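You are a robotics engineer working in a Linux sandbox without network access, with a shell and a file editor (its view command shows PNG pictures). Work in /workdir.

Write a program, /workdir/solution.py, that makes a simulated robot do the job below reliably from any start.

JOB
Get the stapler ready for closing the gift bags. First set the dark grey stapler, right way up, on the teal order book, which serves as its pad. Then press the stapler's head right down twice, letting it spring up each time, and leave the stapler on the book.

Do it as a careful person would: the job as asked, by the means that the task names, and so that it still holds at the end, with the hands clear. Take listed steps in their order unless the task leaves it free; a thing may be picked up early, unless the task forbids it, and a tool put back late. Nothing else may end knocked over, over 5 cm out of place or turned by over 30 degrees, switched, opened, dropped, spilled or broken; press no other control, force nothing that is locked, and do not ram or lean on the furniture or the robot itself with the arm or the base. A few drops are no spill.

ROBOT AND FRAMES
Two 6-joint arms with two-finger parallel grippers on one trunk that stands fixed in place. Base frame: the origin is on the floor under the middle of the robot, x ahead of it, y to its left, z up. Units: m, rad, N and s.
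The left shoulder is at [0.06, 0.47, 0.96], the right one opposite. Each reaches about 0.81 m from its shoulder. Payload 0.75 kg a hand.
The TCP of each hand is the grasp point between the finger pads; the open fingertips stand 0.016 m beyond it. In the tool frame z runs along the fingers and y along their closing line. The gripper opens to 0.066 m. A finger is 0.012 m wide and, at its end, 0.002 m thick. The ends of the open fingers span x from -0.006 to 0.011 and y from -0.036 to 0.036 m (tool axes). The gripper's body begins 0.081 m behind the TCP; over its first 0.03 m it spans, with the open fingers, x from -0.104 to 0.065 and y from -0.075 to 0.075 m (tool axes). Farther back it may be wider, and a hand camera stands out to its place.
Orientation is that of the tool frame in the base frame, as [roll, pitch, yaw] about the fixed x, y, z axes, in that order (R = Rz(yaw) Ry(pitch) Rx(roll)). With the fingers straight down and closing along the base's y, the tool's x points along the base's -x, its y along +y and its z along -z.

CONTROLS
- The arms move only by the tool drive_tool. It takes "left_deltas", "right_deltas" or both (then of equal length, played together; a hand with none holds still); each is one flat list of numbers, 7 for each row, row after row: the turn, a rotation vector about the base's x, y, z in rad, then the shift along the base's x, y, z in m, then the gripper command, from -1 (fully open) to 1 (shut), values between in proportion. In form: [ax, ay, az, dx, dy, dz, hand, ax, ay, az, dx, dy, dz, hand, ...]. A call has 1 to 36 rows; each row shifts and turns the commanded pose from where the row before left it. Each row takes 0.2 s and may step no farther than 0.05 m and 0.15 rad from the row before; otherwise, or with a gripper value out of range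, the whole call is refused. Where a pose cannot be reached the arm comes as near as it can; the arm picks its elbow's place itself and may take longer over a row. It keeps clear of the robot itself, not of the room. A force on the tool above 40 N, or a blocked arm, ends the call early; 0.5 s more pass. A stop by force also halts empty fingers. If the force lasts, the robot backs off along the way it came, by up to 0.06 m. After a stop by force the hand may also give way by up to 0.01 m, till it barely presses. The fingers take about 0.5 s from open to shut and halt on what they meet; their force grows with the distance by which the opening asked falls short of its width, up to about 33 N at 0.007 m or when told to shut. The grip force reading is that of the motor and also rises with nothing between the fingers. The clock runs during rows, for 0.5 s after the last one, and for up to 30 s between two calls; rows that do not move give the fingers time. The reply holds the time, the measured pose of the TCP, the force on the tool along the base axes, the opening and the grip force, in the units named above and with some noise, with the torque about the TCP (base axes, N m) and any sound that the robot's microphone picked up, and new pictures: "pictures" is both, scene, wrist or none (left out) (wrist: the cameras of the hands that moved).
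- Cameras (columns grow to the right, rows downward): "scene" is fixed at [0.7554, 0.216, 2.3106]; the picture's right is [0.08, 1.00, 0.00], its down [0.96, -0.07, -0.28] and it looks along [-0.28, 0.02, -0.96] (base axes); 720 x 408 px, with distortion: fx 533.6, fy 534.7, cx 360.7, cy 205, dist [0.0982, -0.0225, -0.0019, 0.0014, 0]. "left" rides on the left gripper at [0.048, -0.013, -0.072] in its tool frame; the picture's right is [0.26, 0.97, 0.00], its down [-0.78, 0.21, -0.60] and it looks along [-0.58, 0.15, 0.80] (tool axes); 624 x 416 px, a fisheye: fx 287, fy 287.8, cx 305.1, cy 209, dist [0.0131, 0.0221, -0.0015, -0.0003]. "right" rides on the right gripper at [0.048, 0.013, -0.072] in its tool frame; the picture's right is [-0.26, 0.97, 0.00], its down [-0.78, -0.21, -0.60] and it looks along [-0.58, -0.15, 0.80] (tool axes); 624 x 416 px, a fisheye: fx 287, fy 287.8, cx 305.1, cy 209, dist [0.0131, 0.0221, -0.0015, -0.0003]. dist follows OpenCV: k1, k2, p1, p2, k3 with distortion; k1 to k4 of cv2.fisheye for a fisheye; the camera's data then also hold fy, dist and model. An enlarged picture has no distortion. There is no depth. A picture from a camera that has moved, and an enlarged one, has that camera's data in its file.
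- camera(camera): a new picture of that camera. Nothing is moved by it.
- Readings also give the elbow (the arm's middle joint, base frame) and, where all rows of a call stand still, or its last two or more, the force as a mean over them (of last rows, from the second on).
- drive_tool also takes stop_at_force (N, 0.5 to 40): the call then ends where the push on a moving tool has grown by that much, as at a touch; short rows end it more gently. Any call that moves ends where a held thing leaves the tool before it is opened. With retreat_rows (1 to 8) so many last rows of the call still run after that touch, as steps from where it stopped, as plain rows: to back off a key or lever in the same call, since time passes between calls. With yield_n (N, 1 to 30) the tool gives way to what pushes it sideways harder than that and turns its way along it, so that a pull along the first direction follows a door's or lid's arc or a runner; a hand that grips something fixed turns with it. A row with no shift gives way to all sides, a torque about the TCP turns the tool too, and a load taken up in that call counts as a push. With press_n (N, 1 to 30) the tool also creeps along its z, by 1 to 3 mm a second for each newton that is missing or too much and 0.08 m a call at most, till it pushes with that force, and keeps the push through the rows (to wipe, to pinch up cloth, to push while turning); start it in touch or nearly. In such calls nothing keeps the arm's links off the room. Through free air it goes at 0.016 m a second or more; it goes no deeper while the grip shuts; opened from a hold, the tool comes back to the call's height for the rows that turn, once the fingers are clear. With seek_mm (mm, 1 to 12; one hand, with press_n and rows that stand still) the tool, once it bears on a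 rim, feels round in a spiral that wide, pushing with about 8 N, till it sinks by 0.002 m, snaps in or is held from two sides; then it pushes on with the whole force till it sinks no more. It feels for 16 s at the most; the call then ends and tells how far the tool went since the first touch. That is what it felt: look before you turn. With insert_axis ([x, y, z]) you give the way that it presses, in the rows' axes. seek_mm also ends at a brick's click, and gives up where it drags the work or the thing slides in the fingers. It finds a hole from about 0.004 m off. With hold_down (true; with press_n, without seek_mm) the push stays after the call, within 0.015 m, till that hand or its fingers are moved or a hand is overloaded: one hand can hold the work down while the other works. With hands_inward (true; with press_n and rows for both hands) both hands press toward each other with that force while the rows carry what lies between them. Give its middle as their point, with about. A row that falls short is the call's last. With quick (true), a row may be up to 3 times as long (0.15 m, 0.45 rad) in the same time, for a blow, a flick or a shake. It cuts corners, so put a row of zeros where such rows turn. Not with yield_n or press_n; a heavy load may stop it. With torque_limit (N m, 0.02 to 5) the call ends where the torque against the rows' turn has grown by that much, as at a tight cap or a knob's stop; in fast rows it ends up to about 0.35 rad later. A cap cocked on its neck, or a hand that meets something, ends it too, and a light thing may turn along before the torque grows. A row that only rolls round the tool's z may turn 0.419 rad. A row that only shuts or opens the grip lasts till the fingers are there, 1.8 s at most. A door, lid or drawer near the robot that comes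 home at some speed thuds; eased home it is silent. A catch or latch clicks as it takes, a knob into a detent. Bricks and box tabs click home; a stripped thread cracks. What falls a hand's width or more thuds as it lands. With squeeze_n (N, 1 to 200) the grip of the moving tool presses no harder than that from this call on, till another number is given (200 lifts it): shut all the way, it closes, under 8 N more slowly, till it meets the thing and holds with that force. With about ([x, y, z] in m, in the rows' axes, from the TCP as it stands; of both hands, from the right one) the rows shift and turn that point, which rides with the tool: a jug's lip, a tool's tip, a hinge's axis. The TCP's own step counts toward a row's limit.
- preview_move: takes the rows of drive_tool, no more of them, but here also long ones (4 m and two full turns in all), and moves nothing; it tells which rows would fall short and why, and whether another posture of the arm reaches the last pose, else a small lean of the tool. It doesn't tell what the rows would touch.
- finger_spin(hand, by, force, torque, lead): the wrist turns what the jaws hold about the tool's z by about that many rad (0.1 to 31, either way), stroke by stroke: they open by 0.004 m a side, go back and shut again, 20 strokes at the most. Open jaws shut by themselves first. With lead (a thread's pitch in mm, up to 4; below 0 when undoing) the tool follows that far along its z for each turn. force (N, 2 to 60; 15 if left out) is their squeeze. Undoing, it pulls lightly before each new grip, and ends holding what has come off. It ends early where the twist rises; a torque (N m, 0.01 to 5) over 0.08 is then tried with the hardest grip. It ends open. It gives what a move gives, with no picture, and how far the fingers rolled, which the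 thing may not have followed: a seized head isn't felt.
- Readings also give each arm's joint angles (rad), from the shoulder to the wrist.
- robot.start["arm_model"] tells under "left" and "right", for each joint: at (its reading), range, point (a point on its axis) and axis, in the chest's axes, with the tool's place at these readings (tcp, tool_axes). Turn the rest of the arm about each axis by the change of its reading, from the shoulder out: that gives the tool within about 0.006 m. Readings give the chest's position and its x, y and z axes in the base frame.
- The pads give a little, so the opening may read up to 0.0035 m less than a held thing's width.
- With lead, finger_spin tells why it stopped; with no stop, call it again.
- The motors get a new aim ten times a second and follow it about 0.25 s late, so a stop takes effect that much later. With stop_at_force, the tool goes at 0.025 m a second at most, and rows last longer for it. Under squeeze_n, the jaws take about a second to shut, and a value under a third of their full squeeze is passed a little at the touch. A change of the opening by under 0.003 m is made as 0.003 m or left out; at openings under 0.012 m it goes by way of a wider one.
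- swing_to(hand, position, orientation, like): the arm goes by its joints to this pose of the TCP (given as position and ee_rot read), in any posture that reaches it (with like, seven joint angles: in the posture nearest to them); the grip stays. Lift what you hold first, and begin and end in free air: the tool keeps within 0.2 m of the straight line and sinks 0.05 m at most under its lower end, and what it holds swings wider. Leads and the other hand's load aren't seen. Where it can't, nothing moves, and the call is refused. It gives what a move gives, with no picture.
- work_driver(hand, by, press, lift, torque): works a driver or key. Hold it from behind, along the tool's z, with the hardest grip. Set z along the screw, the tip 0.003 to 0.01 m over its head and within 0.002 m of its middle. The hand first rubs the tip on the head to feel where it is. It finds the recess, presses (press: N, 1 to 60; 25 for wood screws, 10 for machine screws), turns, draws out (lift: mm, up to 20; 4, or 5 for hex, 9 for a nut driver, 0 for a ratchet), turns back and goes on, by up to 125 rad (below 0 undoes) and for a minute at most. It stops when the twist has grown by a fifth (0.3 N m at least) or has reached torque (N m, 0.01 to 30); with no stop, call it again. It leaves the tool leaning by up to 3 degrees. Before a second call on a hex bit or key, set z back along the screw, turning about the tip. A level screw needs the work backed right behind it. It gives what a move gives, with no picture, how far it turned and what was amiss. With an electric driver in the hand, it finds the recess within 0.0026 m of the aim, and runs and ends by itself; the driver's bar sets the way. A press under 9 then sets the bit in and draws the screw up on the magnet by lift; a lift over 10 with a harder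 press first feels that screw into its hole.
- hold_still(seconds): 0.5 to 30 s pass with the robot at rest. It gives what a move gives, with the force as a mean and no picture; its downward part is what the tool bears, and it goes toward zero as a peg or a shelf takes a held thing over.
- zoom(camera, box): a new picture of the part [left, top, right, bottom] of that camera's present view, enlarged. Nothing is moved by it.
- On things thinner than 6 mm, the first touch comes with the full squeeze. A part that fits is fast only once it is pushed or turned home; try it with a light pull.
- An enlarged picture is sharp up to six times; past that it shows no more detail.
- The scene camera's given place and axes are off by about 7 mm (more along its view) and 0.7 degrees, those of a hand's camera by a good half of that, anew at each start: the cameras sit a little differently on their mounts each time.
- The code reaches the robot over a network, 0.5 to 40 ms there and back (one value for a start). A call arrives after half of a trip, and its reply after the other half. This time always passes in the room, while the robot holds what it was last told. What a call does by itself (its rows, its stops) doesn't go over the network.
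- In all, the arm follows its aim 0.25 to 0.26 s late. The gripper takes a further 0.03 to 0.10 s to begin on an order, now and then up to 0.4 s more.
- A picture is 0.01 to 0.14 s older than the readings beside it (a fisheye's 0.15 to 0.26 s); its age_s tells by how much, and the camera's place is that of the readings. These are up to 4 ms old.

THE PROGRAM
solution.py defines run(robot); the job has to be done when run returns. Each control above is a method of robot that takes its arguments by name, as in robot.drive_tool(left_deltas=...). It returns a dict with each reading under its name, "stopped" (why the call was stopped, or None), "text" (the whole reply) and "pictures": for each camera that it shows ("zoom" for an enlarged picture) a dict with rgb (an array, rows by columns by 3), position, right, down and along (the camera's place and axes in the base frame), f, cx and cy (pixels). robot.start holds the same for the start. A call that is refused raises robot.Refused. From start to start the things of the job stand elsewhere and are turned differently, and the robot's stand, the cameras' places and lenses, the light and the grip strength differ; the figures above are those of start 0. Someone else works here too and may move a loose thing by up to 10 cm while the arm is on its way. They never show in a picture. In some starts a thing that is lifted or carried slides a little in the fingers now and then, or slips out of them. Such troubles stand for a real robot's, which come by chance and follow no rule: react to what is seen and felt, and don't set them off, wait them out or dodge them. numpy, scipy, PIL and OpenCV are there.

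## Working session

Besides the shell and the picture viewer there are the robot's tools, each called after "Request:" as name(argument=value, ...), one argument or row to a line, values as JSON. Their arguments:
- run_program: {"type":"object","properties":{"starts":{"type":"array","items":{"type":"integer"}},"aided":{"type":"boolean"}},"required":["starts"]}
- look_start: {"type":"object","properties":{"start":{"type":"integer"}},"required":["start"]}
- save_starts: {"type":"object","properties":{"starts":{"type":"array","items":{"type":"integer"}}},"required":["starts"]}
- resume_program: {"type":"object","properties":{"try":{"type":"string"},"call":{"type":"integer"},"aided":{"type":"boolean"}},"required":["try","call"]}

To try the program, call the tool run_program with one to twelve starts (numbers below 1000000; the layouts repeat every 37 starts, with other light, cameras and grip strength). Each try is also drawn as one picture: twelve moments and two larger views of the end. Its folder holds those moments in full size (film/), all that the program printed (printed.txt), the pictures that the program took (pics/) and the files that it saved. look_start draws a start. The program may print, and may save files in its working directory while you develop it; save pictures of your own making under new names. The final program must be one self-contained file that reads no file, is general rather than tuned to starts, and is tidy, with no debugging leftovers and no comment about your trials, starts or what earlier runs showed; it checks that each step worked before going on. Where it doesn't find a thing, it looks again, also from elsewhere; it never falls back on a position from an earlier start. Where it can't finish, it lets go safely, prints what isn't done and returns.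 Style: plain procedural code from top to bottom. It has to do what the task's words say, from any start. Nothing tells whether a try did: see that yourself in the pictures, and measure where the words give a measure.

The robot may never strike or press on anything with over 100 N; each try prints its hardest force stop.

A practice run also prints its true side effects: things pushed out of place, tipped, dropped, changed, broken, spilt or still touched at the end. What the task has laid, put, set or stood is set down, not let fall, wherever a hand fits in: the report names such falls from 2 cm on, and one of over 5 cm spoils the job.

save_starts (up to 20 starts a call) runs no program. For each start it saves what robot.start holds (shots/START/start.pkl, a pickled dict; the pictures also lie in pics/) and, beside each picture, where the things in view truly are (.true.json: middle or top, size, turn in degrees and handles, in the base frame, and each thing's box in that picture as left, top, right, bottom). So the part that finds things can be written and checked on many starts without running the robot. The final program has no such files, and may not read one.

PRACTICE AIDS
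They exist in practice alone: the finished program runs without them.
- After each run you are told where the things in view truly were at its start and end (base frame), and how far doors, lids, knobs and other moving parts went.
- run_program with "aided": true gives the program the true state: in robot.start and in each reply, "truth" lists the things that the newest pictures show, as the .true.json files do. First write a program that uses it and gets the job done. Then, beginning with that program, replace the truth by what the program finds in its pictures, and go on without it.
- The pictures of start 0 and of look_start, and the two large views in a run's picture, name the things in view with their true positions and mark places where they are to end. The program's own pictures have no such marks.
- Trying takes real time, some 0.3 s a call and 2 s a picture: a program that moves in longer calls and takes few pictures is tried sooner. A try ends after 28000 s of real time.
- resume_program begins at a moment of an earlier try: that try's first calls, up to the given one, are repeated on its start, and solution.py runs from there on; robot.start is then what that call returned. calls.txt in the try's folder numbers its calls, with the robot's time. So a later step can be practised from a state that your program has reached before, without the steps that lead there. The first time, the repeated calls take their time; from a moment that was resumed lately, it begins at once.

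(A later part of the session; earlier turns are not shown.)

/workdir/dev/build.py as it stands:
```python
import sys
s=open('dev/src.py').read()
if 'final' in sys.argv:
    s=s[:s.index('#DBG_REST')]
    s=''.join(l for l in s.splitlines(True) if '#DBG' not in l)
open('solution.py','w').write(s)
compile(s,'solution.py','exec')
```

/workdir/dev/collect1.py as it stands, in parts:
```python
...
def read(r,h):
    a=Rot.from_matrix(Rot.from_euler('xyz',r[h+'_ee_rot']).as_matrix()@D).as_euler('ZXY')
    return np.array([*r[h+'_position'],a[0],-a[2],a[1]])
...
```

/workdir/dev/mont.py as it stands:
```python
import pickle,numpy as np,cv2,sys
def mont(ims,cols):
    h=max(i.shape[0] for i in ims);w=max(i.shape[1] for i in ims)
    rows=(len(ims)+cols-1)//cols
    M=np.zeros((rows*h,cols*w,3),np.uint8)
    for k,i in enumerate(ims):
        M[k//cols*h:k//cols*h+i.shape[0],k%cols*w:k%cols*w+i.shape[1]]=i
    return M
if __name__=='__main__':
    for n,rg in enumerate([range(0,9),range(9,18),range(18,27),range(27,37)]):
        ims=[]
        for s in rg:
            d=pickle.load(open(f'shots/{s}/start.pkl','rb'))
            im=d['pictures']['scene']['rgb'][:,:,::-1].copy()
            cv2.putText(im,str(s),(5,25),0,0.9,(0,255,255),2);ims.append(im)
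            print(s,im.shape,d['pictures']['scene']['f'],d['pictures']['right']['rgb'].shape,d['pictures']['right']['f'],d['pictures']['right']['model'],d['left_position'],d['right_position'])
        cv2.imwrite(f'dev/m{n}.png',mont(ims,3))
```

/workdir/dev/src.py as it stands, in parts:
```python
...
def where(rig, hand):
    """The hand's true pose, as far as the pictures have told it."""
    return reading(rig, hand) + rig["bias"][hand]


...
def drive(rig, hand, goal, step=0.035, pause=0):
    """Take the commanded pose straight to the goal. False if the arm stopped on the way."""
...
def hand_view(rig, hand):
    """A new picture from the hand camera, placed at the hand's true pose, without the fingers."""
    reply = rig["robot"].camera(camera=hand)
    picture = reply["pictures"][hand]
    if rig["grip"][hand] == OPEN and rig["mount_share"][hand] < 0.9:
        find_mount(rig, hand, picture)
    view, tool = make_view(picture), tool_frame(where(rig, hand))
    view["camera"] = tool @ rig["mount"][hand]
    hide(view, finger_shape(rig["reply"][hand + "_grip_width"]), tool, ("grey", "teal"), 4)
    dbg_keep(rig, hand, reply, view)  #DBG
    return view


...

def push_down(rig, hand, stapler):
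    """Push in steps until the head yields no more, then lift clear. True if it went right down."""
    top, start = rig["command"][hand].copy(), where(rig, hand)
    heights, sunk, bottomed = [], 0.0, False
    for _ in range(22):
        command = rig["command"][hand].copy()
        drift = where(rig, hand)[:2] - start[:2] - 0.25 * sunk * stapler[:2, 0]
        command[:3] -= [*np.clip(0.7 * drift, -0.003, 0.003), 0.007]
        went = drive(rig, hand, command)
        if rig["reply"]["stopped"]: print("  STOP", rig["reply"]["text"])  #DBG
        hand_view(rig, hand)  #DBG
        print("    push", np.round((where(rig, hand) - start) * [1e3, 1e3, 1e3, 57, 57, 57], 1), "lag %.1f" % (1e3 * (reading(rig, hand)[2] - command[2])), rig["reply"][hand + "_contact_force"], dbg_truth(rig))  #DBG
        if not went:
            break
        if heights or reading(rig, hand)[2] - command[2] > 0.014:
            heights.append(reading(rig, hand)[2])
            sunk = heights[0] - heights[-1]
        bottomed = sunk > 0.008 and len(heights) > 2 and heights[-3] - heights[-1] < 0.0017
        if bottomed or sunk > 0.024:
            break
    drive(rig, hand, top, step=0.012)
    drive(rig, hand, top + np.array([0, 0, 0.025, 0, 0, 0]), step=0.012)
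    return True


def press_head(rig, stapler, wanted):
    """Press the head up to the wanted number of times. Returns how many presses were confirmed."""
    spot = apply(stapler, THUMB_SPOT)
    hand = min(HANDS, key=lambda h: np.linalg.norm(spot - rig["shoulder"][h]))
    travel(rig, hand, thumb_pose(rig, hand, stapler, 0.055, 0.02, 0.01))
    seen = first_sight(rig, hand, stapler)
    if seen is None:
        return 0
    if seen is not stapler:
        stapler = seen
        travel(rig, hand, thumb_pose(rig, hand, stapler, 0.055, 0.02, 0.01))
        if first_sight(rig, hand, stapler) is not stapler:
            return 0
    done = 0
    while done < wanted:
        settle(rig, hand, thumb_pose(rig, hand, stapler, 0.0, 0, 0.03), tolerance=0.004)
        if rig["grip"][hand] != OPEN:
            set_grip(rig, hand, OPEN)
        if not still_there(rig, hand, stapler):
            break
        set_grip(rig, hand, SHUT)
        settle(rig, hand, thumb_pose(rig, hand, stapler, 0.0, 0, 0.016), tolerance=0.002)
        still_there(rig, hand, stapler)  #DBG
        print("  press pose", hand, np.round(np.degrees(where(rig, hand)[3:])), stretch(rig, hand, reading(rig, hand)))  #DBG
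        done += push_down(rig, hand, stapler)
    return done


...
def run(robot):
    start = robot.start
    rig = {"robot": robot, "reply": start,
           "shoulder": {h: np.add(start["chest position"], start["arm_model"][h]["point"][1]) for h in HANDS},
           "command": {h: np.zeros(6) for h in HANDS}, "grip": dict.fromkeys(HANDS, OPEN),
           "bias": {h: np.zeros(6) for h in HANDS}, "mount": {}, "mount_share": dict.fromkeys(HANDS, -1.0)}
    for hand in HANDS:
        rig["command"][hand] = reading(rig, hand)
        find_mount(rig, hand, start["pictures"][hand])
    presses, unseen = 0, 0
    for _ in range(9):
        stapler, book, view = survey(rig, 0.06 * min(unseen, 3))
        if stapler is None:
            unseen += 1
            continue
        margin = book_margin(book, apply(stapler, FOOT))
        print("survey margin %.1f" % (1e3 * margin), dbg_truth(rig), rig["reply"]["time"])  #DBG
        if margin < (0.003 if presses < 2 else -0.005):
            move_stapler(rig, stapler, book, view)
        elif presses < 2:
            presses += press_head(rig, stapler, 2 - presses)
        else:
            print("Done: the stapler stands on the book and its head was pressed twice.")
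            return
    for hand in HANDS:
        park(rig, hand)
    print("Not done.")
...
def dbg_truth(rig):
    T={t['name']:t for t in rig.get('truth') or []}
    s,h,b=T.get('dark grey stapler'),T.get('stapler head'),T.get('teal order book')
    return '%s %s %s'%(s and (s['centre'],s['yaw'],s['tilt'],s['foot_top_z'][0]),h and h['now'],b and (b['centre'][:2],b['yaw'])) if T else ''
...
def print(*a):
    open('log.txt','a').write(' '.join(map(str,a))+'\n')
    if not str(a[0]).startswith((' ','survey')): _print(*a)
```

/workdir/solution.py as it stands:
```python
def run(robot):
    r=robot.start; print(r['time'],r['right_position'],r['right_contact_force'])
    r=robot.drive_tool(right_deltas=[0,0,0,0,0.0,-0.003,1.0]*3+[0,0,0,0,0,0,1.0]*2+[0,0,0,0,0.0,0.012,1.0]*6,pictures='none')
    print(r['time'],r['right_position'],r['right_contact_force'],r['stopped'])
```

View /workdir/dev/v.png

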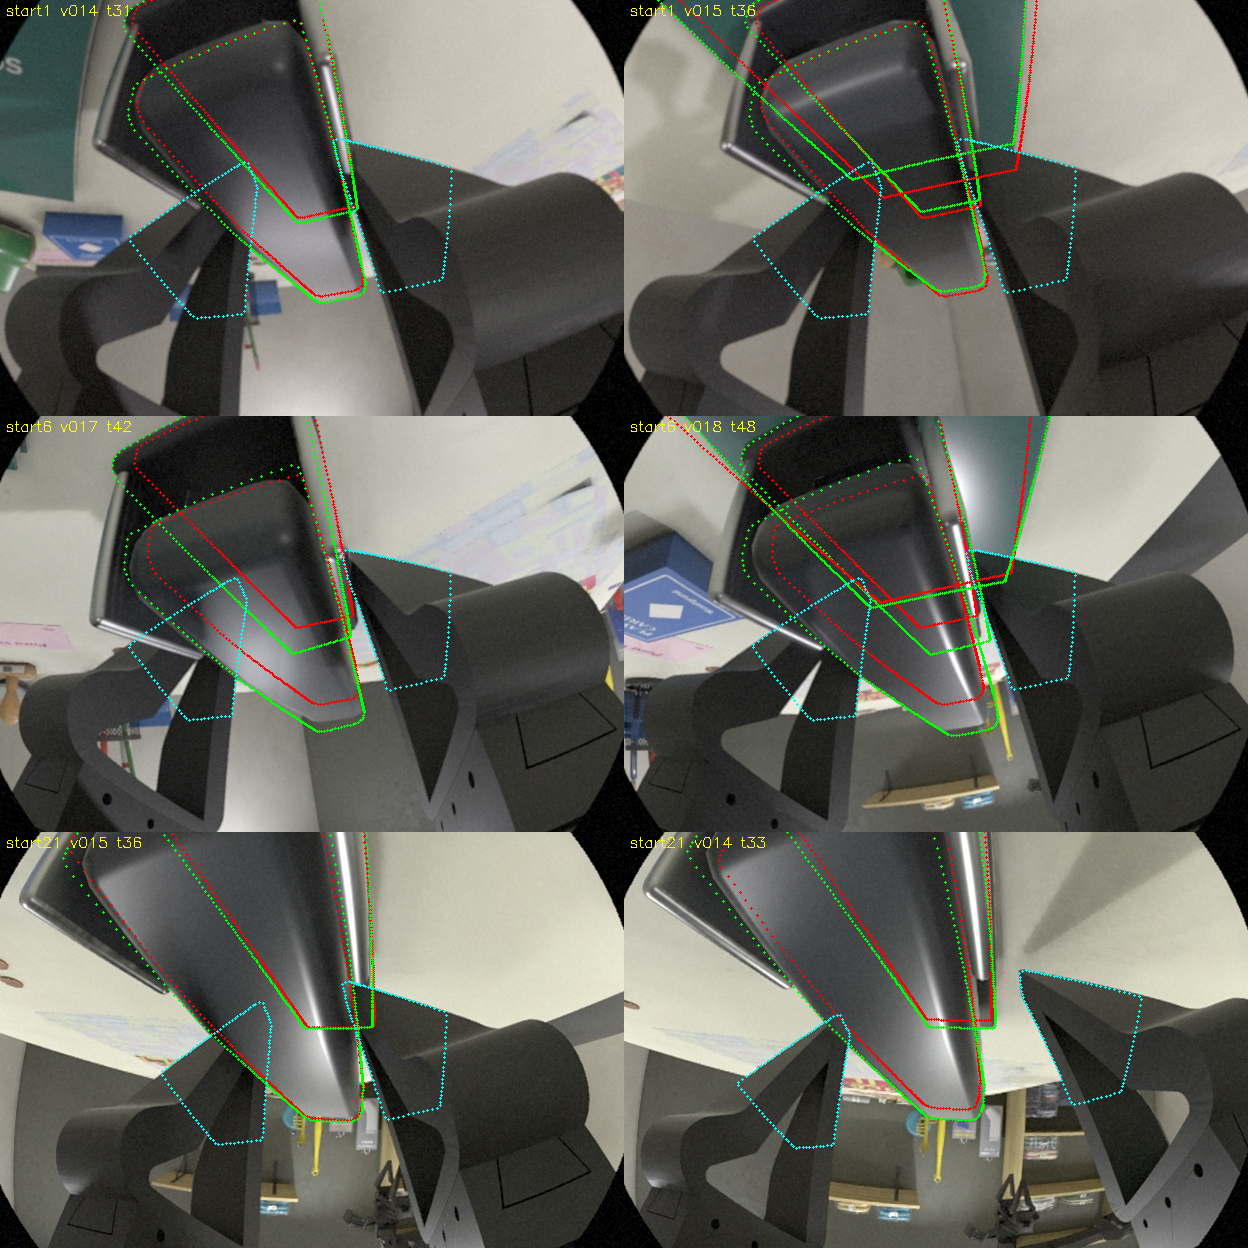

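```bash
cd /workdir; python3 - <<'E'
s=open('dev/src.py').read()
s=s.replace('''    reply = rig["robot"].camera(camera=hand)
''','''    rig["reply"] = rig["robot"].hold_still(seconds=0.5)
    reply = rig["robot"].camera(camera=hand)
''')
a=s.index('def push_down('); b=s.index('def press_head(')
s=s[:a]+'''def push_down(rig, hand, stapler, gain):
    """Push in steps until the head yields no more, then lift clear. True if it went right down."""
    top, start = rig["command"][hand].copy(), where(rig, hand)
    force, touch = np.zeros(3), None
    for _ in range(26):
        here, command = where(rig, hand), rig["command"][hand].copy()
        sunk = 0.0 if touch is None else touch - here[2]
        drift = here[:2] - start[:2] - 0.25 * sunk * stapler[:2, 0]
        ease = gain * force[:2] * (force[2] > 20)
        depth = np.clip((38.5 - np.linalg.norm(force)) / 700, 0.002, 0.007)
        command[:3] += [*np.clip(ease - 0.7 * drift, -0.003, 0.003), -depth]
        went = drive(rig, hand, command, step=0.0025 if force[2] > 25 else 0.01)
        force = np.array(rig["reply"][hand + "_contact_force"])
        rig["truth"] = rig["robot"].zoom(camera="scene", box=[300, 150, 420, 260]).get("truth") if force[2] > 24 else None  #DBG
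        print("    push", np.round((where(rig, hand) - start) * [1e3, 1e3, 1e3, 57, 57, 57], 1), "lag %.1f" % (1e3 * depth), force.tolist(), dbg_truth(rig))  #DBG
        if touch is None and force[2] > 12:
            touch = where(rig, hand)[2]
        if not went or np.linalg.norm(force) > 37.5 or sunk > 0.024:
            break
    drive(rig, hand, top, step=0.012)
    drive(rig, hand, top + np.array([0, 0, 0.025, 0, 0, 0]), step=0.012)
    return True


'''+s[b:]
s=s.replace("done += push_down(rig, hand, stapler)","done += push_down(rig, hand, stapler, [0, 0.0001, 0.0002][done])")
s=s.replace("presses += press_head(rig, stapler, 2 - presses)","presses += press_head(rig, stapler, 3)")
s=s.replace('''rig["truth"] = rig["robot"].zoom(camera="scene", box=[300, 150, 420, 260]).get("truth") if force[2] > 24 else None''','''rig["truth"] = rig["robot"].camera(camera=hand).get("truth") if force[2] > 24 else None''')
open('dev/src.py','w').write(s)
E
python3 dev/build.py
cat > dev/pl2.py <<'E'
import sys,re,numpy as np
for r in sys.argv[1:]:
    print('==',r); cur=[]; z0=0; pos=None
    def flush():
        if cur: print('   ',' '.join(cur),pos)
        cur.clear()
    for l in open(r+'/log.txt'):
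        if l.startswith('    push'):
            m=re.match(r'\s+push \[(.*?)\] lag (\S+) (\[.*?\]) ?(.*)',l)
            t=re.match(r'\(\[(.*?)\], (\S+), (\S+), .*?\) (\S+)',m.group(4)); F=eval(m.group(3)); z=float(m.group(1).split()[2])
            if t: cur.append('%s(%.1f/%.0f):%.0f/%.0f'%(t.group(4),z0-z,float(m.group(2)),F[2],np.hypot(*F[:2]))); pos=t.group(1,2,3)
            z0=z
        elif 'press pose' in l: flush(); print(l.rstrip()[:40])
        elif l.startswith('  !!') and 'passed its' in l: cur.append('STOP')
    flush()
E
```

```text
(no output)
```

Request:
run_program(
  starts=[21,9,26,12],
  aided=true,
)

```text
start 21: the program ran to its end; ended at 161 s after 185 calls; force stops 0; side effects: none; picture: runs/011_start21/film.png
truly, at the start (base frame, m): dark grey stapler middle [0.566, 0.024, 0.937], turned -155.0 degrees; teal order book middle [0.419, -0.192, 0.924], turned -21.0 degrees; stapler head middle [0.564, 0.028, 0.952], turned to -0.0 degrees (shut 0.0, open 8.0); folded wrapping sheet middle [0.623, 0.61, 0.923], its own corners [[0.382, 0.638, 0.922], [0.38, 0.693, 0.921], [0.86, 0.707, 0.922], [0.862, 0.651, 0.922]], 47% lying open; wrapping paper sheet middle [0.606, 0.563, 0.92], its own corners [[0.404, 0.849, 0.92], [0.333, 0.344, 0.923], [0.808, 0.277, 0.92], [0.879, 0.782, 0.92]], 100% lying open; toy car middle [0.63, -0.27, 0.951], turned -70.0 degrees; pack of cards middle [0.64, -0.15, 0.929], turned -98.0 degrees; wrapping paper sheet middle [0.659, 0.558, 0.92], its own corners [[0.472, 0.896, 0.923], [0.372, 0.299, 0.92], [0.846, 0.22, 0.92], [0.945, 0.817, 0.92]], 100% lying open; wrapping paper sheet middle [0.635, 0.494, 0.921], its own corners [[0.383, 0.795, 0.92], [0.407, 0.176, 0.925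], [0.886, 0.194, 0.92], [0.863, 0.813, 0.921]], 100% lying open; wrapping paper sheet middle [0.625, 0.462, 0.921], its own corners [[0.375, 0.764, 0.92], [0.396, 0.144, 0.92], [0.875, 0.16, 0.92], [0.855, 0.78, 0.921]], 100% lying open
truly, at the end (base frame, m): dark grey stapler middle [0.423, -0.189, 0.946], turned 160.0 degrees; teal order book middle [0.419, -0.192, 0.924], turned -21.0 degrees; stapler head middle [0.424, -0.185, 0.961], turned to -0.0 degrees (shut 0.0, open 8.0); wrapping paper sheet middle [0.606, 0.563, 0.92], its own corners [[0.404, 0.849, 0.92], [0.333, 0.344, 0.923], [0.808, 0.277, 0.92], [0.879, 0.782, 0.92]], 100% lying open; wrapping paper sheet middle [0.625, 0.462, 0.921], its own corners [[0.375, 0.764, 0.92], [0.396, 0.144, 0.92], [0.875, 0.16, 0.92], [0.855, 0.78, 0.921]], 100% lying open; folded wrapping sheet middle [0.623, 0.61, 0.923], its own corners [[0.382, 0.638, 0.922], [0.38, 0.693, 0.921], [0.86, 0.707, 0.922], [0.862, 0.651, 0.922]], 47% lying open; wrapping paper sheet middle [0.635, 0.494, 0.921], its own corners [[0.383, 0.795, 0.92], [0.407, 0.176, 0.925], [0.886, 0.194, 0.92], [0.863, 0.813, 0.921]], 100% lying open; wrapping paper sheet middle [0.659, 0.558, 0.92], its own corners [[0.472, 0.896, 0.923], [0.372, 0.299, 0.92], [0.846, 0.22, 0.92], [0.945, 0.817, 0.92]], 100% lying open
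truly, parts that move: stapler head turns from 0 (shut) to 8 (open) degrees: -0 at the start, -0 to 8 on the way, -0 at the end
Done: the stapler stands on the book and its head was pressed twice.

start 9: the program ran to its end; ended at 165 s after 186 calls; force stops 0; side effects: none; picture: runs/011_start9/film.png
truly, at the start (base frame, m): dark grey stapler middle [0.483, 0.162, 0.937], turned 61.0 degrees; teal order book middle [0.513, -0.061, 0.924], turned -80.0 degrees; stapler head middle [0.486, 0.16, 0.952], turned to -0.0 degrees (shut 0.0, open 8.0); pack of cards middle [0.69, -0.05, 0.929], turned -98.0 degrees; toy car middle [0.68, -0.17, 0.951], turned -70.0 degrees
truly, at the end (base frame, m): dark grey stapler middle [0.528, -0.056, 0.946], turned -81.0 degrees; teal order book middle [0.513, -0.06, 0.924], turned -80.0 degrees; stapler head middle [0.525, -0.056, 0.961], turned to -0.0 degrees (shut 0.0, open 8.0)
truly, parts that move: stapler head turns from 0 (shut) to 8 (open) degrees: -0 at the start, -0 to 8 on the way, -0 at the end; top counter unit drawer slides from 0 (shut) to 455 (open) mm: 0 at the start, 0 to 0 on the way, 0 at the end
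Done: the stapler stands on the book and its head was pressed twice.

start 26: the program ran to its end; ended at 194 s after 221 calls; force stops 2, the hardest at 40 N; side effects: none; picture: runs/011_start26/film.png
truly, at the start (base frame, m): dark grey stapler middle [0.426, 0.141, 0.937], turned -143.0 degrees; teal order book middle [0.501, -0.061, 0.924], turned -35.0 degrees; stapler head middle [0.424, 0.144, 0.952], turned to -0.0 degrees (shut 0.0, open 8.0); toy car middle [0.68, -0.12, 0.951], turned -70.0 degrees
truly, at the end (base frame, m): dark grey stapler middle [0.504, -0.055, 0.946], turned 145.0 degrees; teal order book middle [0.501, -0.06, 0.924], turned -35.0 degrees; stapler head middle [0.507, -0.052, 0.961], turned to -0.0 degrees (shut 0.0, open 8.0)
truly, parts that move: stapler head turns from 0 (shut) to 8 (open) degrees: -0 at the start, -0 to 8 on the way, -0 at the end; top counter unit drawer slides from 0 (shut) to 455 (open) mm: 0 at the start, 0 to 0 on the way, 0 at the end
Done: the stapler stands on the book and its head was pressed twice.

start 12: the program ran to its end; ended at 123 s after 136 calls; force stops 2, the hardest at 40 N; side effects: none; picture: runs/011_start12/film.png
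truly, at the start (base frame, m): dark grey stapler middle [0.618, 0.209, 0.937], turned 94.0 degrees; teal order book middle [0.402, -0.029, 0.924], turned -16.0 degrees; stapler head middle [0.622, 0.209, 0.952], turned to -0.0 degrees (shut 0.0, open 8.0); pack of cards middle [0.64, -0.05, 0.929], turned -98.0 degrees; toy car middle [0.63, -0.17, 0.951], turned -70.0 degrees; wrapping paper sheet middle [0.625, 0.562, 0.921], its own corners [[0.375, 0.864, 0.92], [0.396, 0.244, 0.92], [0.875, 0.26, 0.92], [0.855, 0.88, 0.921]], 100% lying open; wrapping paper sheet middle [0.635, 0.594, 0.921], its own corners [[0.383, 0.895, 0.92], [0.407, 0.276, 0.925], [0.887, 0.294, 0.92], [0.863, 0.913, 0.921]], 100% lying open
truly, at the end (base frame, m): dark grey stapler middle [0.407, -0.021, 0.946], turned -17.0 degrees; teal order book middle [0.402, -0.029, 0.924], turned -16.0 degrees; stapler head middle [0.406, -0.025, 0.961], turned to -0.0 degrees (shut 0.0, open 8.0); wrapping paper sheet middle [0.625, 0.562, 0.921], its own corners [[0.375, 0.864, 0.92], [0.396, 0.244, 0.92], [0.875, 0.26, 0.92], [0.855, 0.88, 0.921]], 100% lying open; wrapping paper sheet middle [0.606, 0.663, 0.92], its own corners [[0.404, 0.949, 0.92], [0.333, 0.444, 0.923], [0.808, 0.377, 0.92], [0.88, 0.882, 0.92]], 100% lying open; wrapping paper sheet middle [0.635, 0.594, 0.921], its own corners [[0.383, 0.895, 0.92], [0.407, 0.276, 0.925], [0.887, 0.294, 0.92], [0.863, 0.913, 0.921]], 100% lying open
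truly, parts that move: stapler head turns from 0 (shut) to 8 (open) degrees: -0 at the start, -0 to 8 on the way, -0 at the end; top counter unit drawer slides from 0 (shut) to 455 (open) mm: 0 at the start, 0 to 0 on the way, 0 at the end
Done: the stapler stands on the book and its head was pressed twice.
```

```bash
cd /workdir; python3 dev/pl2.py runs/011_start{21,9,26,12}; for s in 9 26 12; do echo == $s; grep -v -E "^    (push|lower)|scene teal|press pose" runs/011_start$s/log.txt | cut -c1-150; done
```

```text
== runs/011_start21
  press pose right [-94.  -5.   1.] 0.54
    4.1(2.2/7):25/13 5.6(2.9/7):29/14 6.8(2.3/7):31/14 7.9(2.4/6):35/15 ('0.421, -0.19, 0.946', '159.0', '0')
  press pose right [-95.  -5.   3.] 0.54
    4.3(2.4/7):25/8 5.8(2.8/7):29/10 7.3(3.2/7):33/9 8.0(1.4/6):37/8 ('0.421, -0.19, 0.946', '160.0', '0')
  press pose right [-95.  -7.   2.] 0.54
    3.8(2.0/7):24/4 5.4(3.3/7):28/5 7.2(3.4/7):32/8 8.0(1.7/7):37/9 ('0.423, -0.188, 0.946', '160.0', '0')
== runs/011_start9
  press pose right [10. 17.  7.] 0.55231
    6.4(2.1/7):25/17 7.7(3.0/7):28/17 8.0(0.7/7):31/18 8.0(0.0/4):34/21 ('0.521, -0.062, 0.946', '-80.0', '0')
  press pose right [ 9. 17.  9.] 0.55128
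    5.9(2.3/7):24/13 7.1(2.6/7):26/13 8.0(2.1/7):29/16 8.0(0.1/7):34/16 ('0.524, -0.06, 0.946', '-81.0', '0')
  press pose right [10. 19.  8.] 0.55394
    6.8(3.5/7):27/13 8.0(2.7/7):28/13 8.0(0.1/7):32/16 8.0(0.0/4):34/18 ('0.529, -0.055, 0.946', '-81.0', '0')
== runs/011_start26
  press pose right [-93. -35.  22.] 0.54
    5.1(2.3/7):26/9 4.9(-0.3/7):27/3 5.4(1.1/7):29/4 6.6(2.5/7):31/7 7.7(2.6/7):33/10 8.0(0.6/6):35/11 STOP ('0.502, -0.058, 0.946', '145.0', '0')
  press pose right [-93. -37.  22.] 0.54
    5.0(1.7/7):26/7 5.6(1.4/7):28/13 6.1(1.0/7):30/9 6.8(1.7/7):31/10 7.5(1.6/7):33/6 8.0(1.3/7):36/5 STOP ('0.504, -0.055, 0.946', '145.0', '0')
  press pose right [-93. -33.  27.] 0.54
    4.6(0.6/7):27/2 6.4(3.9/7):30/18 6.5(0.2/6):28/6 7.8(2.8/7):32/13 8.0(0.5/6):34/7 8.0(0.3/6):37/8 ('0.507, -0.052, 0.946', '145.0', '0')
== runs/011_start12
  press pose right [74.  9. -1.] 0.55256
    3.9(2.2/7):24/12 5.1(2.8/7):28/11 6.4(2.5/7):30/13 7.8(2.9/7):32/15 STOP ('0.404, -0.024, 0.946', '-17.0', '0')
  press pose right [73. 10. -1.] 0.55204
    4.9(2.7/7):26/10 6.4(3.0/7):30/10 7.7(2.8/7):33/14 8.0(0.6/4):34/17 ('0.407, -0.021, 0.946', '-17.0', '0')
  press pose right [73.  9. -1.] 0.55250
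    5.1(3.0/7):27/10 6.4(2.7/7):30/11 7.7(2.8/7):32/13 STOP ('0.407, -0.021, 0.946', '-17.0', '0')
== 9
  v003 scene grey   8.2  -3.2  -2.8  -0.8   0.6 -179.0 sh 1.00 n 224 o 0.79 
survey margin -240.0 ([0.483, 0.162, 0.937], 61.0, 0, 0.92) -0.0 ([0.513, -0.061], -80.0) 6.2
  plan direct 6.94 ('left', (0, np.float64(0.6108652381980153), 0.024)) 6912
  plan relay 1.39 ('left', (0, np.float64(0.17453292519943295), 0)) [0.3925     0.0625     0.92       4.71238898]
  v004 first        1.7   6.7   0.2   2.6  -0.4   0.4 sh 1.00 n 188 o 0.63 
  v005 again        0.4  -0.1   0.3   0.0  -0.3  -0.1 sh 1.00 n 221  
  v006 again       -0.7  -0.3   0.4  -0.2   0.1  -0.2 sh 1.00 n 197  
  v007 again       -0.9  -0.1   0.1   0.2   0.0  -0.3 sh 1.00 n 198  
  grasp err [ 0.6 -0.2 -1.4  0.4  0.1 -0.2] [-29.  10.  -0.]
  v008 held        -1.4   0.1   0.5   0.3  -0.3   0.1 sh 1.00 n 118  ([0.483, 0.163, 0.967], 61.0, 1, 0.949) -0.0 ([0.513, -0.061], -80.0)
  v009 held        -0.3   0.0   0.2   0.2   0.1   0.1 sh 1.00 n 118  ([0.393, 0.062, 0.973], -1.0, 2, 0.952) -0.0 ([0.513, -0.061], -80.0)
  v013 scene grey   3.0  -0.2  26.8   1.4 -12.5 179.3 sh 0.57 n 127 o 0.52 
  v014 scene grey   3.8   6.4   1.1  -1.2  -0.6 179.7 sh 0.86 n 194 o 0.71 
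survey margin -173.8 ([0.391, 0.065, 0.937], 0.0, 0, 0.92) -0.0 ([0.513, -0.061], -80.0) 49.6
  plan direct 0.38 ('right', (3.141592653589793, np.float64(0.6108652381980153), 0)) 7040
  plan relay 1.15 ('left', (0, np.float64(0.17453292519943295), 0)) [0.3925     0.0625     0.92       4.71238898]
  v015 first       -7.5   3.0   0.5  -1.2  -0.5  -0.8 sh 1.00 n 213 o 0.63 
  v016 again        1.8  -0.4  -1.2  -0.2   0.2   0.0 sh 1.00 n 172  
  v017 again        1.6  -0.1   0.1   0.6  -0.0  -0.2 sh 1.00 n 149  
  v018 again        0.6  -0.3   0.3   1.2   0.5   0.1 sh 0.94 n 102  
  grasp err [ 0.4  0.   0.4 -0.1 -0.6  1.5] [90. 34.  2.]
  v019 held        -0.3   0.3  -0.1   0.7  -0.1  -0.5 sh 0.92 n 60  ([0.392, 0.066, 0.971], 0.0, 0, 0.953) -0.0 ([0.513, -0.061], -80.0)
  v020 held        -3.1  -0.5   5.8  -1.2   4.8  -0.7 sh 0.56 n 38  ([0.519, -0.066, 0.975], -80.0, 1, 0.956) -0.0 ([0.513, -0.061], -80.0)
  v020 book        -2.5   5.8  -2.4   0.2  -0.3   0.9 sh 1.00 n 88  ([0.519, -0.066, 0.975], -80.0, 1, 0.956) -0.0 ([0.513, -0.061], -80.0)
  v024 scene grey   1.9  -2.4  10.2  -0.1   0.6 179.7 sh 1.00 n 198 o 0.99 
survey margin 16.0 ([0.518, -0.063, 0.946], -80.0, 0, 0.929) -0.0 ([0.513, -0.061], -80.0) 94.4
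  v025 first       -2.4  -8.9   0.6  -0.5   1.5  -0.4 sh 0.94 n 189 o 0.86 
  v026 again        0.1   0.6   0.3  -1.4  -1.4   0.3 sh 0.98 n 197  
  v027 again       -0.1  -0.3   0.0  -0.2   0.1   0.0 sh 0.99 n 87  
  v028 again       -2.4  -0.6  -0.4   0.2  -0.1  -0.4 sh 0.98 n 164  
  v029 again        0.6  -0.5   3.2   0.3   0.4   0.2 sh 0.99 n 102  
  v030 again       -3.7  -2.0  -3.4  -0.3  -0.5  -0.1 sh 0.94 n 118  
  v031 again       -0.0   0.4   0.6  -0.1  -0.1  -0.4 sh 1.00 n 97  
  v034 scene grey  13.0  -0.9  10.8  -0.2   0.8 178.7 sh 1.00 n 198 o 0.85 
survey margin 4.2 ([0.528, -0.056, 0.946], -81.0, 0, 0.929) -0.0 ([0.513, -0.06], -80.0) 164.8
Done: the stapler stands on the book and its head was pressed twice.
== 26
  v003 scene grey  11.0  -2.7  -5.0  -0.2  -0.1  -2.9 sh 1.00 n 222 o 0.64 
survey margin -205.0 ([0.426, 0.141, 0.937], -143.0, 0, 0.92) -0.0 ([0.501, -0.061], -35.0) 6.0
  plan direct 6.47 ('right', (0, np.float64(0.6108652381980153), 0)) 5334
  plan relay 1.79 ('left', (3.141592653589793, np.float64(0.3490658503988659), 0)) [0.405      0.025      0.92       1.57079633]
  v004 first       -4.3  16.8   6.5   4.1  -0.3   3.7 sh 0.98 n 128 o 0.77 
  v005 again        5.0  -3.7   1.7   1.7  -1.7  -0.1 sh 1.00 n 154  
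  v006 again       -0.0  -2.5  -0.8   0.6   0.7   0.5 sh 1.00 n 139  
  v007 again        1.6  -1.0   0.6   0.5  -0.1   1.7 sh 0.97 n 77  
  grasp err [ 0.6 -2.4 -1.5 -1.7  0.2  0.5] [-55.  20.   1.]
  v008 held         0.5   1.4   0.6   0.8  -0.1   0.5 sh 0.76 n 52  ([0.428, 0.141, 0.974], -142.0, 0, 0.956) -0.0 ([0.501, -0.061], -35.0)
  v009 held         0.6   0.5   0.7   0.3  -0.7   0.7 sh 0.74 n 50  ([0.406, 0.017, 0.965], -178.0, 3, 0.944) -0.0 ([0.501, -0.061], -35.0)
  v013 scene grey   5.6   4.3  -5.2  -0.4  -0.7   0.1 sh 1.00 n 201 o 0.85 
survey margin -136.5 ([0.402, 0.021, 0.937], 180.0, 0, 0.92) -0.0 ([0.501, -0.061], -35.0) 47.0
  plan direct 0.80 ('right', (0, np.float64(0.6108652381980153), 0)) 5330
  plan relay 1.60 ('left', (3.141592653589793, np.float64(0.3490658503988659), 0)) [0.405      0.025      0.92       1.57079633]
  v014 first        2.7  -1.7   4.2  -6.5  -4.6   0.7 sh 0.98 n 155 o 0.71 
  v015 again       -6.6  -3.4   5.2   5.0   2.3  -0.6 sh 1.00 n 227  
  v016 again        3.2   0.5   0.6   1.0   0.9   0.4 sh 1.00 n 211  
  v017 again       -0.2   0.0  -0.1  -0.1   0.0  -0.0 sh 1.00 n 181  
  grasp err [-0.3 -0.4 -0.7  0.1 -0.   0. ] [90. 35.  0.]
  v018 held        -0.1  -0.3  -0.1   0.1  -0.4   0.4 sh 0.92 n 68  ([0.403, 0.022, 0.97], 180.0, 0, 0.952) -0.0 ([0.501, -0.061], -35.0)
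  v019 held         0.1   0.5   0.8  -0.4   1.4  -0.6 sh 0.74 n 51  ([0.501, -0.061, 0.972], 145.0, 1, 0.954) -0.0 ([0.501, -0.061], -35.0)
  v019 book       -12.8   0.9  -0.0  -0.0   0.0  -0.5 sh 1.00 n 79  ([0.501, -0.061, 0.972], 145.0, 1, 0.954) -0.0 ([0.501, -0.061], -35.0)
  v023 scene grey  -0.5  -0.6   0.4   0.1  -0.8   5.4 sh 1.00 n 213 o 0.99 
survey margin 19.5 ([0.502, -0.061, 0.946], 145.0, 0, 0.929) -0.0 ([0.501, -0.061], -35.0) 91.7
  v024 first       -3.6  -2.7   4.7   0.9  -3.5   2.8 sh 0.97 n 149 o 0.98 
  v025 again        0.8   0.0   0.9   0.0  -0.0  -0.3 sh 0.95 n 156  
  v026 again       -0.2   0.1   1.1  -0.9   0.6  -0.3 sh 1.00 n 50  
  !! 123.1 ['stopped in row 2 (right hand): the force on the tool passed its limit at 40 N (the readings are from after the stop); the commanded pose 
  v027 again        3.7   0.4  -0.7   0.3  -0.3  -0.0 sh 0.98 n 147  
  v028 again       -0.2   0.8   1.8  -0.6   0.1  -0.6 sh 0.98 n 43  
  !! 152.6 ['stopped in row 2 (right hand): the force on the tool passed its limit at 40 N (the readings are from after the stop); the commanded pose 
  v029 again       -0.0   0.3   1.2  -0.5   0.5   0.1 sh 0.98 n 130  
  v030 again        0.2   0.5   0.7  -0.2   0.1  -0.4 sh 0.96 n 50  
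  v033 scene grey   2.7  -1.1  -0.1   0.1  -0.6   5.1 sh 1.00 n 214 o 1.00 
survey margin 13.7 ([0.504, -0.055, 0.946], 145.0, 0, 0.929) -0.0 ([0.501, -0.06], -35.0) 193.6
Done: the stapler stands on the book and its head was pressed twice.
== 12
  v003 scene grey   0.8   5.1 -10.3  -0.0  -0.3   4.3 sh 0.99 n 197 o 0.85 
survey margin -234.2 ([0.618, 0.209, 0.937], 94.0, 0, 0.92) -0.0 ([0.402, -0.029], -16.0) 5.8
  plan direct 0.68 ('left', (0, np.float64(0.6108652381980153), 0)) 6986
  plan relay 1.70 ('left', (0, np.float64(0.6108652381980153), 0)) [0.6175 0.2    0.92   0.    ]
  v004 first       -7.8   1.2  -0.8  -2.6   0.1   0.1 sh 1.00 n 190 o 0.88 
  v005 again       -0.2  -0.1   0.9   0.2  -0.1   0.1 sh 1.00 n 189  
  v006 again       -0.6  -0.1   1.2   0.4   0.2   0.2 sh 1.00 n 198  
  v007 again        1.2   0.0   0.5   0.3   0.3   0.0 sh 0.87 n 153  
  grasp err [-3.4 -0.8 -2.2 -0.2  0.1 -0.4] [ 4. 35. -0.]
  v008 held         0.6   0.0  -0.3   0.0  -1.1  -0.6 sh 0.70 n 70  ([0.619, 0.208, 0.966], 94.0, 0, 0.948) -0.0 ([0.402, -0.029], -16.0)
  v009 held        -0.4  -0.6   0.1  -0.7  -0.1   0.2 sh 0.99 n 99  ([0.405, -0.028, 0.965], -16.0, 3, 0.944) -0.0 ([0.402, -0.029], -16.0)
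  v009 book       -21.4   1.6  -0.0  -0.0  -0.1  -0.8 sh 1.00 n 54  ([0.405, -0.028, 0.965], -16.0, 3, 0.944) -0.0 ([0.402, -0.029], -16.0)
  v013 scene grey   0.8  -2.5  -6.8  -0.0  -2.1 -176.4 sh 0.99 n 241 o 0.84 
survey margin 18.1 ([0.402, -0.027, 0.946], -17.0, 0, 0.929) -0.0 ([0.402, -0.029], -16.0) 54.7
  v014 first        3.7 -12.9   0.7  -3.3  -3.7   0.9 sh 1.00 n 204 o 0.82 
  v015 again        0.8  -0.2  -2.2   0.2   0.7  -0.2 sh 0.99 n 200  
  v016 again        0.0  -0.9   0.1   0.4   1.0   0.2 sh 1.00 n 104  
  !! 75.6 ['stopped in row 2 (right hand): the force on the tool passed its limit at 40 N (the readings are from after the stop); the commanded pose i
  v017 again       -2.5   2.1  -0.8  -0.5  -0.3  -0.5 sh 1.00 n 206  
  v018 again        0.3  -0.9   0.9   0.2   0.4   0.3 sh 0.99 n 101  
  v019 again        0.8   0.5  -0.5  -0.2  -0.5  -0.1 sh 1.00 n 203  
  v020 again        0.3  -0.7  -0.0   0.6   0.7   0.2 sh 1.00 n 103  
  !! 116.8 ['stopped in row 3 (right hand): the force on the tool passed its limit at 40 N (the readings are from after the stop); the commanded pose 
  v023 scene grey   2.4  -2.6  -6.6  -0.0  -2.1 -176.4 sh 1.00 n 242 o 0.85 
survey margin 12.1 ([0.407, -0.021, 0.946], -17.0, 0, 0.929) -0.0 ([0.402, -0.029], -16.0) 122.5
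Done: the stapler stands on the book and its head was pressed twice.
```

```bash
cd /workdir; grep -E "^    push|press pose" runs/011_start26/log.txt | cut -c1-140 | sed -n 1,16p;  grep -E "^    push|press pose" runs/011_start26/log.txt | cut -c1-140 | tail -16; ls runs/011_start26/pics | grep right.png | tail -12 | tr '\n' ' '
```

```text
  press pose right [-93. -35.  22.] 0.5489401549939543
    push [ 2.2  1.   1.3 -0.3 -0.5  0.8] lag 7.0 [3.8, 2.5, 7.2] 
    push [  1.    0.1 -11.1  -0.3  -0.2   0.6] lag 7.0 [6.1, 5.5, 6.7] 
    push [  1.8   0.9 -14.7  -0.6  -0.8   1. ] lag 7.0 [14.1, 10.6, 10.4] 
    push [  2.2   1.1 -15.5  -1.1  -1.5   1.5] lag 7.0 [15.5, 11.4, 11.8] 
    push [  1.6   0.5 -16.3  -1.5  -2.2   2.1] lag 7.0 [18.2, 12.3, 14.1] 
    push [  0.3  -0.1 -17.4  -1.8  -2.6   2.6] lag 7.0 [17.5, 13.4, 16.5] 
    push [  0.2  -0.3 -18.3  -2.   -3.1   2.9] lag 7.0 [17.4, 12.8, 17.4] 
    push [  0.4   0.1 -20.1  -2.2  -3.4   3.2] lag 7.0 [12.9, 8.2, 18.8] 
    push [  0.7   0.3 -21.8  -2.3  -3.8   3.5] lag 7.0 [8.6, 5.0, 21.0] 
    push [  1.2   0.9 -23.3  -2.6  -4.1   3.7] lag 7.0 [5.8, 1.3, 22.6] 
    push [  1.7   1.2 -25.6  -2.8  -4.6   4.1] lag 7.0 [8.4, 3.8, 25.7] ([0.501, -0.061, 0.946], 145.0, 0, 0.929) 5.1 ([0.501, -0.061], -35.
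    push [  2.2   2.3 -25.3  -3.   -5.    4.6] lag 7.0 [0.0, -3.1, 27.3] ([0.502, -0.06, 0.946], 145.0, 0, 0.929) 4.9 ([0.501, -0.061], -35.
    push [  2.8   2.9 -26.4  -3.3  -5.5   4.9] lag 7.0 [-1.3, -4.1, 28.7] ([0.502, -0.059, 0.946], 145.0, 0, 0.929) 5.4 ([0.501, -0.061], -3
    push [  3.3   3.3 -28.9  -3.8  -6.1   5.4] lag 7.0 [7.3, 1.5, 30.9] ([0.502, -0.059, 0.946], 145.0, 0, 0.929) 6.6 ([0.501, -0.061], -35.
    push [  3.4   3.8 -31.5  -4.1  -6.7   5.8] lag 7.0 [9.6, 4.2, 32.9] ([0.502, -0.058, 0.946], 145.0, 0, 0.929) 7.7 ([0.501, -0.061], -35.
    push [ -0.2  -0.7 -10.8  -0.3   0.   -0.1] lag 7.0 [3.6, 3.4, 6.4] 
    push [ -0.1  -0.3 -16.9  -0.2  -0.1   0. ] lag 7.0 [3.3, 2.8, 6.5] 
    push [  0.7   0.4 -20.   -0.6  -0.6   0.4] lag 7.0 [6.5, 4.2, 9.8] 
    push [  1.6   1.6 -22.1  -0.9  -1.1   0.8] lag 7.0 [10.9, 8.7, 13.7] 
    push [  1.8   1.4 -23.2  -1.4  -1.9   1.4] lag 7.0 [14.3, 12.9, 16.1] 
    push [  1.6   1.1 -23.8  -1.8  -2.6   2.1] lag 7.0 [16.6, 14.1, 17.6] 
    push [  1.1   0.8 -24.8  -2.1  -3.1   2.5] lag 7.0 [17.1, 13.8, 19.1] 
    push [  1.5   0.8 -26.7  -2.4  -3.5   2.8] lag 7.0 [16.1, 12.4, 20.9] 
    push [  1.5   1.3 -27.3  -2.4  -3.8   2.9] lag 7.0 [1.4, 0.3, 21.1] 
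    push [  2.3   1.9 -29.7  -2.6  -4.1   3.3] lag 7.0 [3.1, 0.6, 23.9] 
    push [  3.2   3.  -30.3  -2.9  -4.7   3.7] lag 7.0 [-0.7, -1.7, 27.2] ([0.506, -0.053, 0.946], 145.0, 0, 0.929) 4.6 ([0.501, -0.06], -35
    push [  3.9   3.3 -34.2  -3.4  -5.5   4.3] lag 7.0 [13.8, 10.8, 29.5] ([0.506, -0.053, 0.946], 145.0, 0, 0.929) 6.4 ([0.501, -0.06], -35
    push [  4.1   3.4 -34.4  -3.5  -5.7   4.4] lag 6.0 [-3.9, -4.5, 27.9] ([0.506, -0.053, 0.946], 145.0, 0, 0.929) 6.5 ([0.501, -0.06], -35
    push [  4.7   3.7 -37.2  -4.1  -6.4   4.9] lag 7.0 [10.1, 8.4, 32.1] ([0.506, -0.053, 0.946], 145.0, 0, 0.929) 7.8 ([0.501, -0.06], -35.
    push [  5.    4.  -37.7  -4.4  -6.7   5.1] lag 5.5 [6.1, 2.3, 33.8] ([0.507, -0.052, 0.946], 145.0, 0, 0.929) 8.0 ([0.501, -0.06], -35.0
    push [  5.5   4.8 -38.   -4.7  -7.3   5.6] lag 5.8 [6.7, 3.7, 37.0] ([0.507, -0.052, 0.946], 145.0, 0, 0.929) 8.0 ([0.501, -0.06], -35.0
191_right.png 193_right.png 195_right.png 197_right.png 209_right.png 215_right.png 229_right.png 231_right.png 233_right.png 236_right.png 238_right.png 240_right.png 
```

```bash
cd /workdir; ls runs/011_start26/film; python3 - <<'E'
import cv2,glob,sys
sys.path.insert(0,'dev')
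from mont import mont
fs=sorted(glob.glob('runs/011_start26/film/*'))
ims=[cv2.imread(f) for f in fs[7:9]]
print([i.shape for i in ims])
ims.append(cv2.imread('runs/011_start26/pics/240_right.png'))
ims.append(cv2.imread('runs/011_start9/pics/'+sorted(f.split('/')[-1] for f in glob.glob('runs/011_start9/pics/*right.png'))[-1]))
cv2.imwrite('dev/v.png',mont([cv2.resize(i,(624,int(i.shape[0]*624/i.shape[1]))) for i in ims],2))
E
```

```text
00_0s.png
01_11s.png
02_28s.png
03_47s.png
04_59s.png
05_76s.png
06_92s.png
07_110s.png
08_130s.png
09_153s.png
10_180s.png
11_194s.png
[(400, 640, 3), (400, 640, 3)]
```

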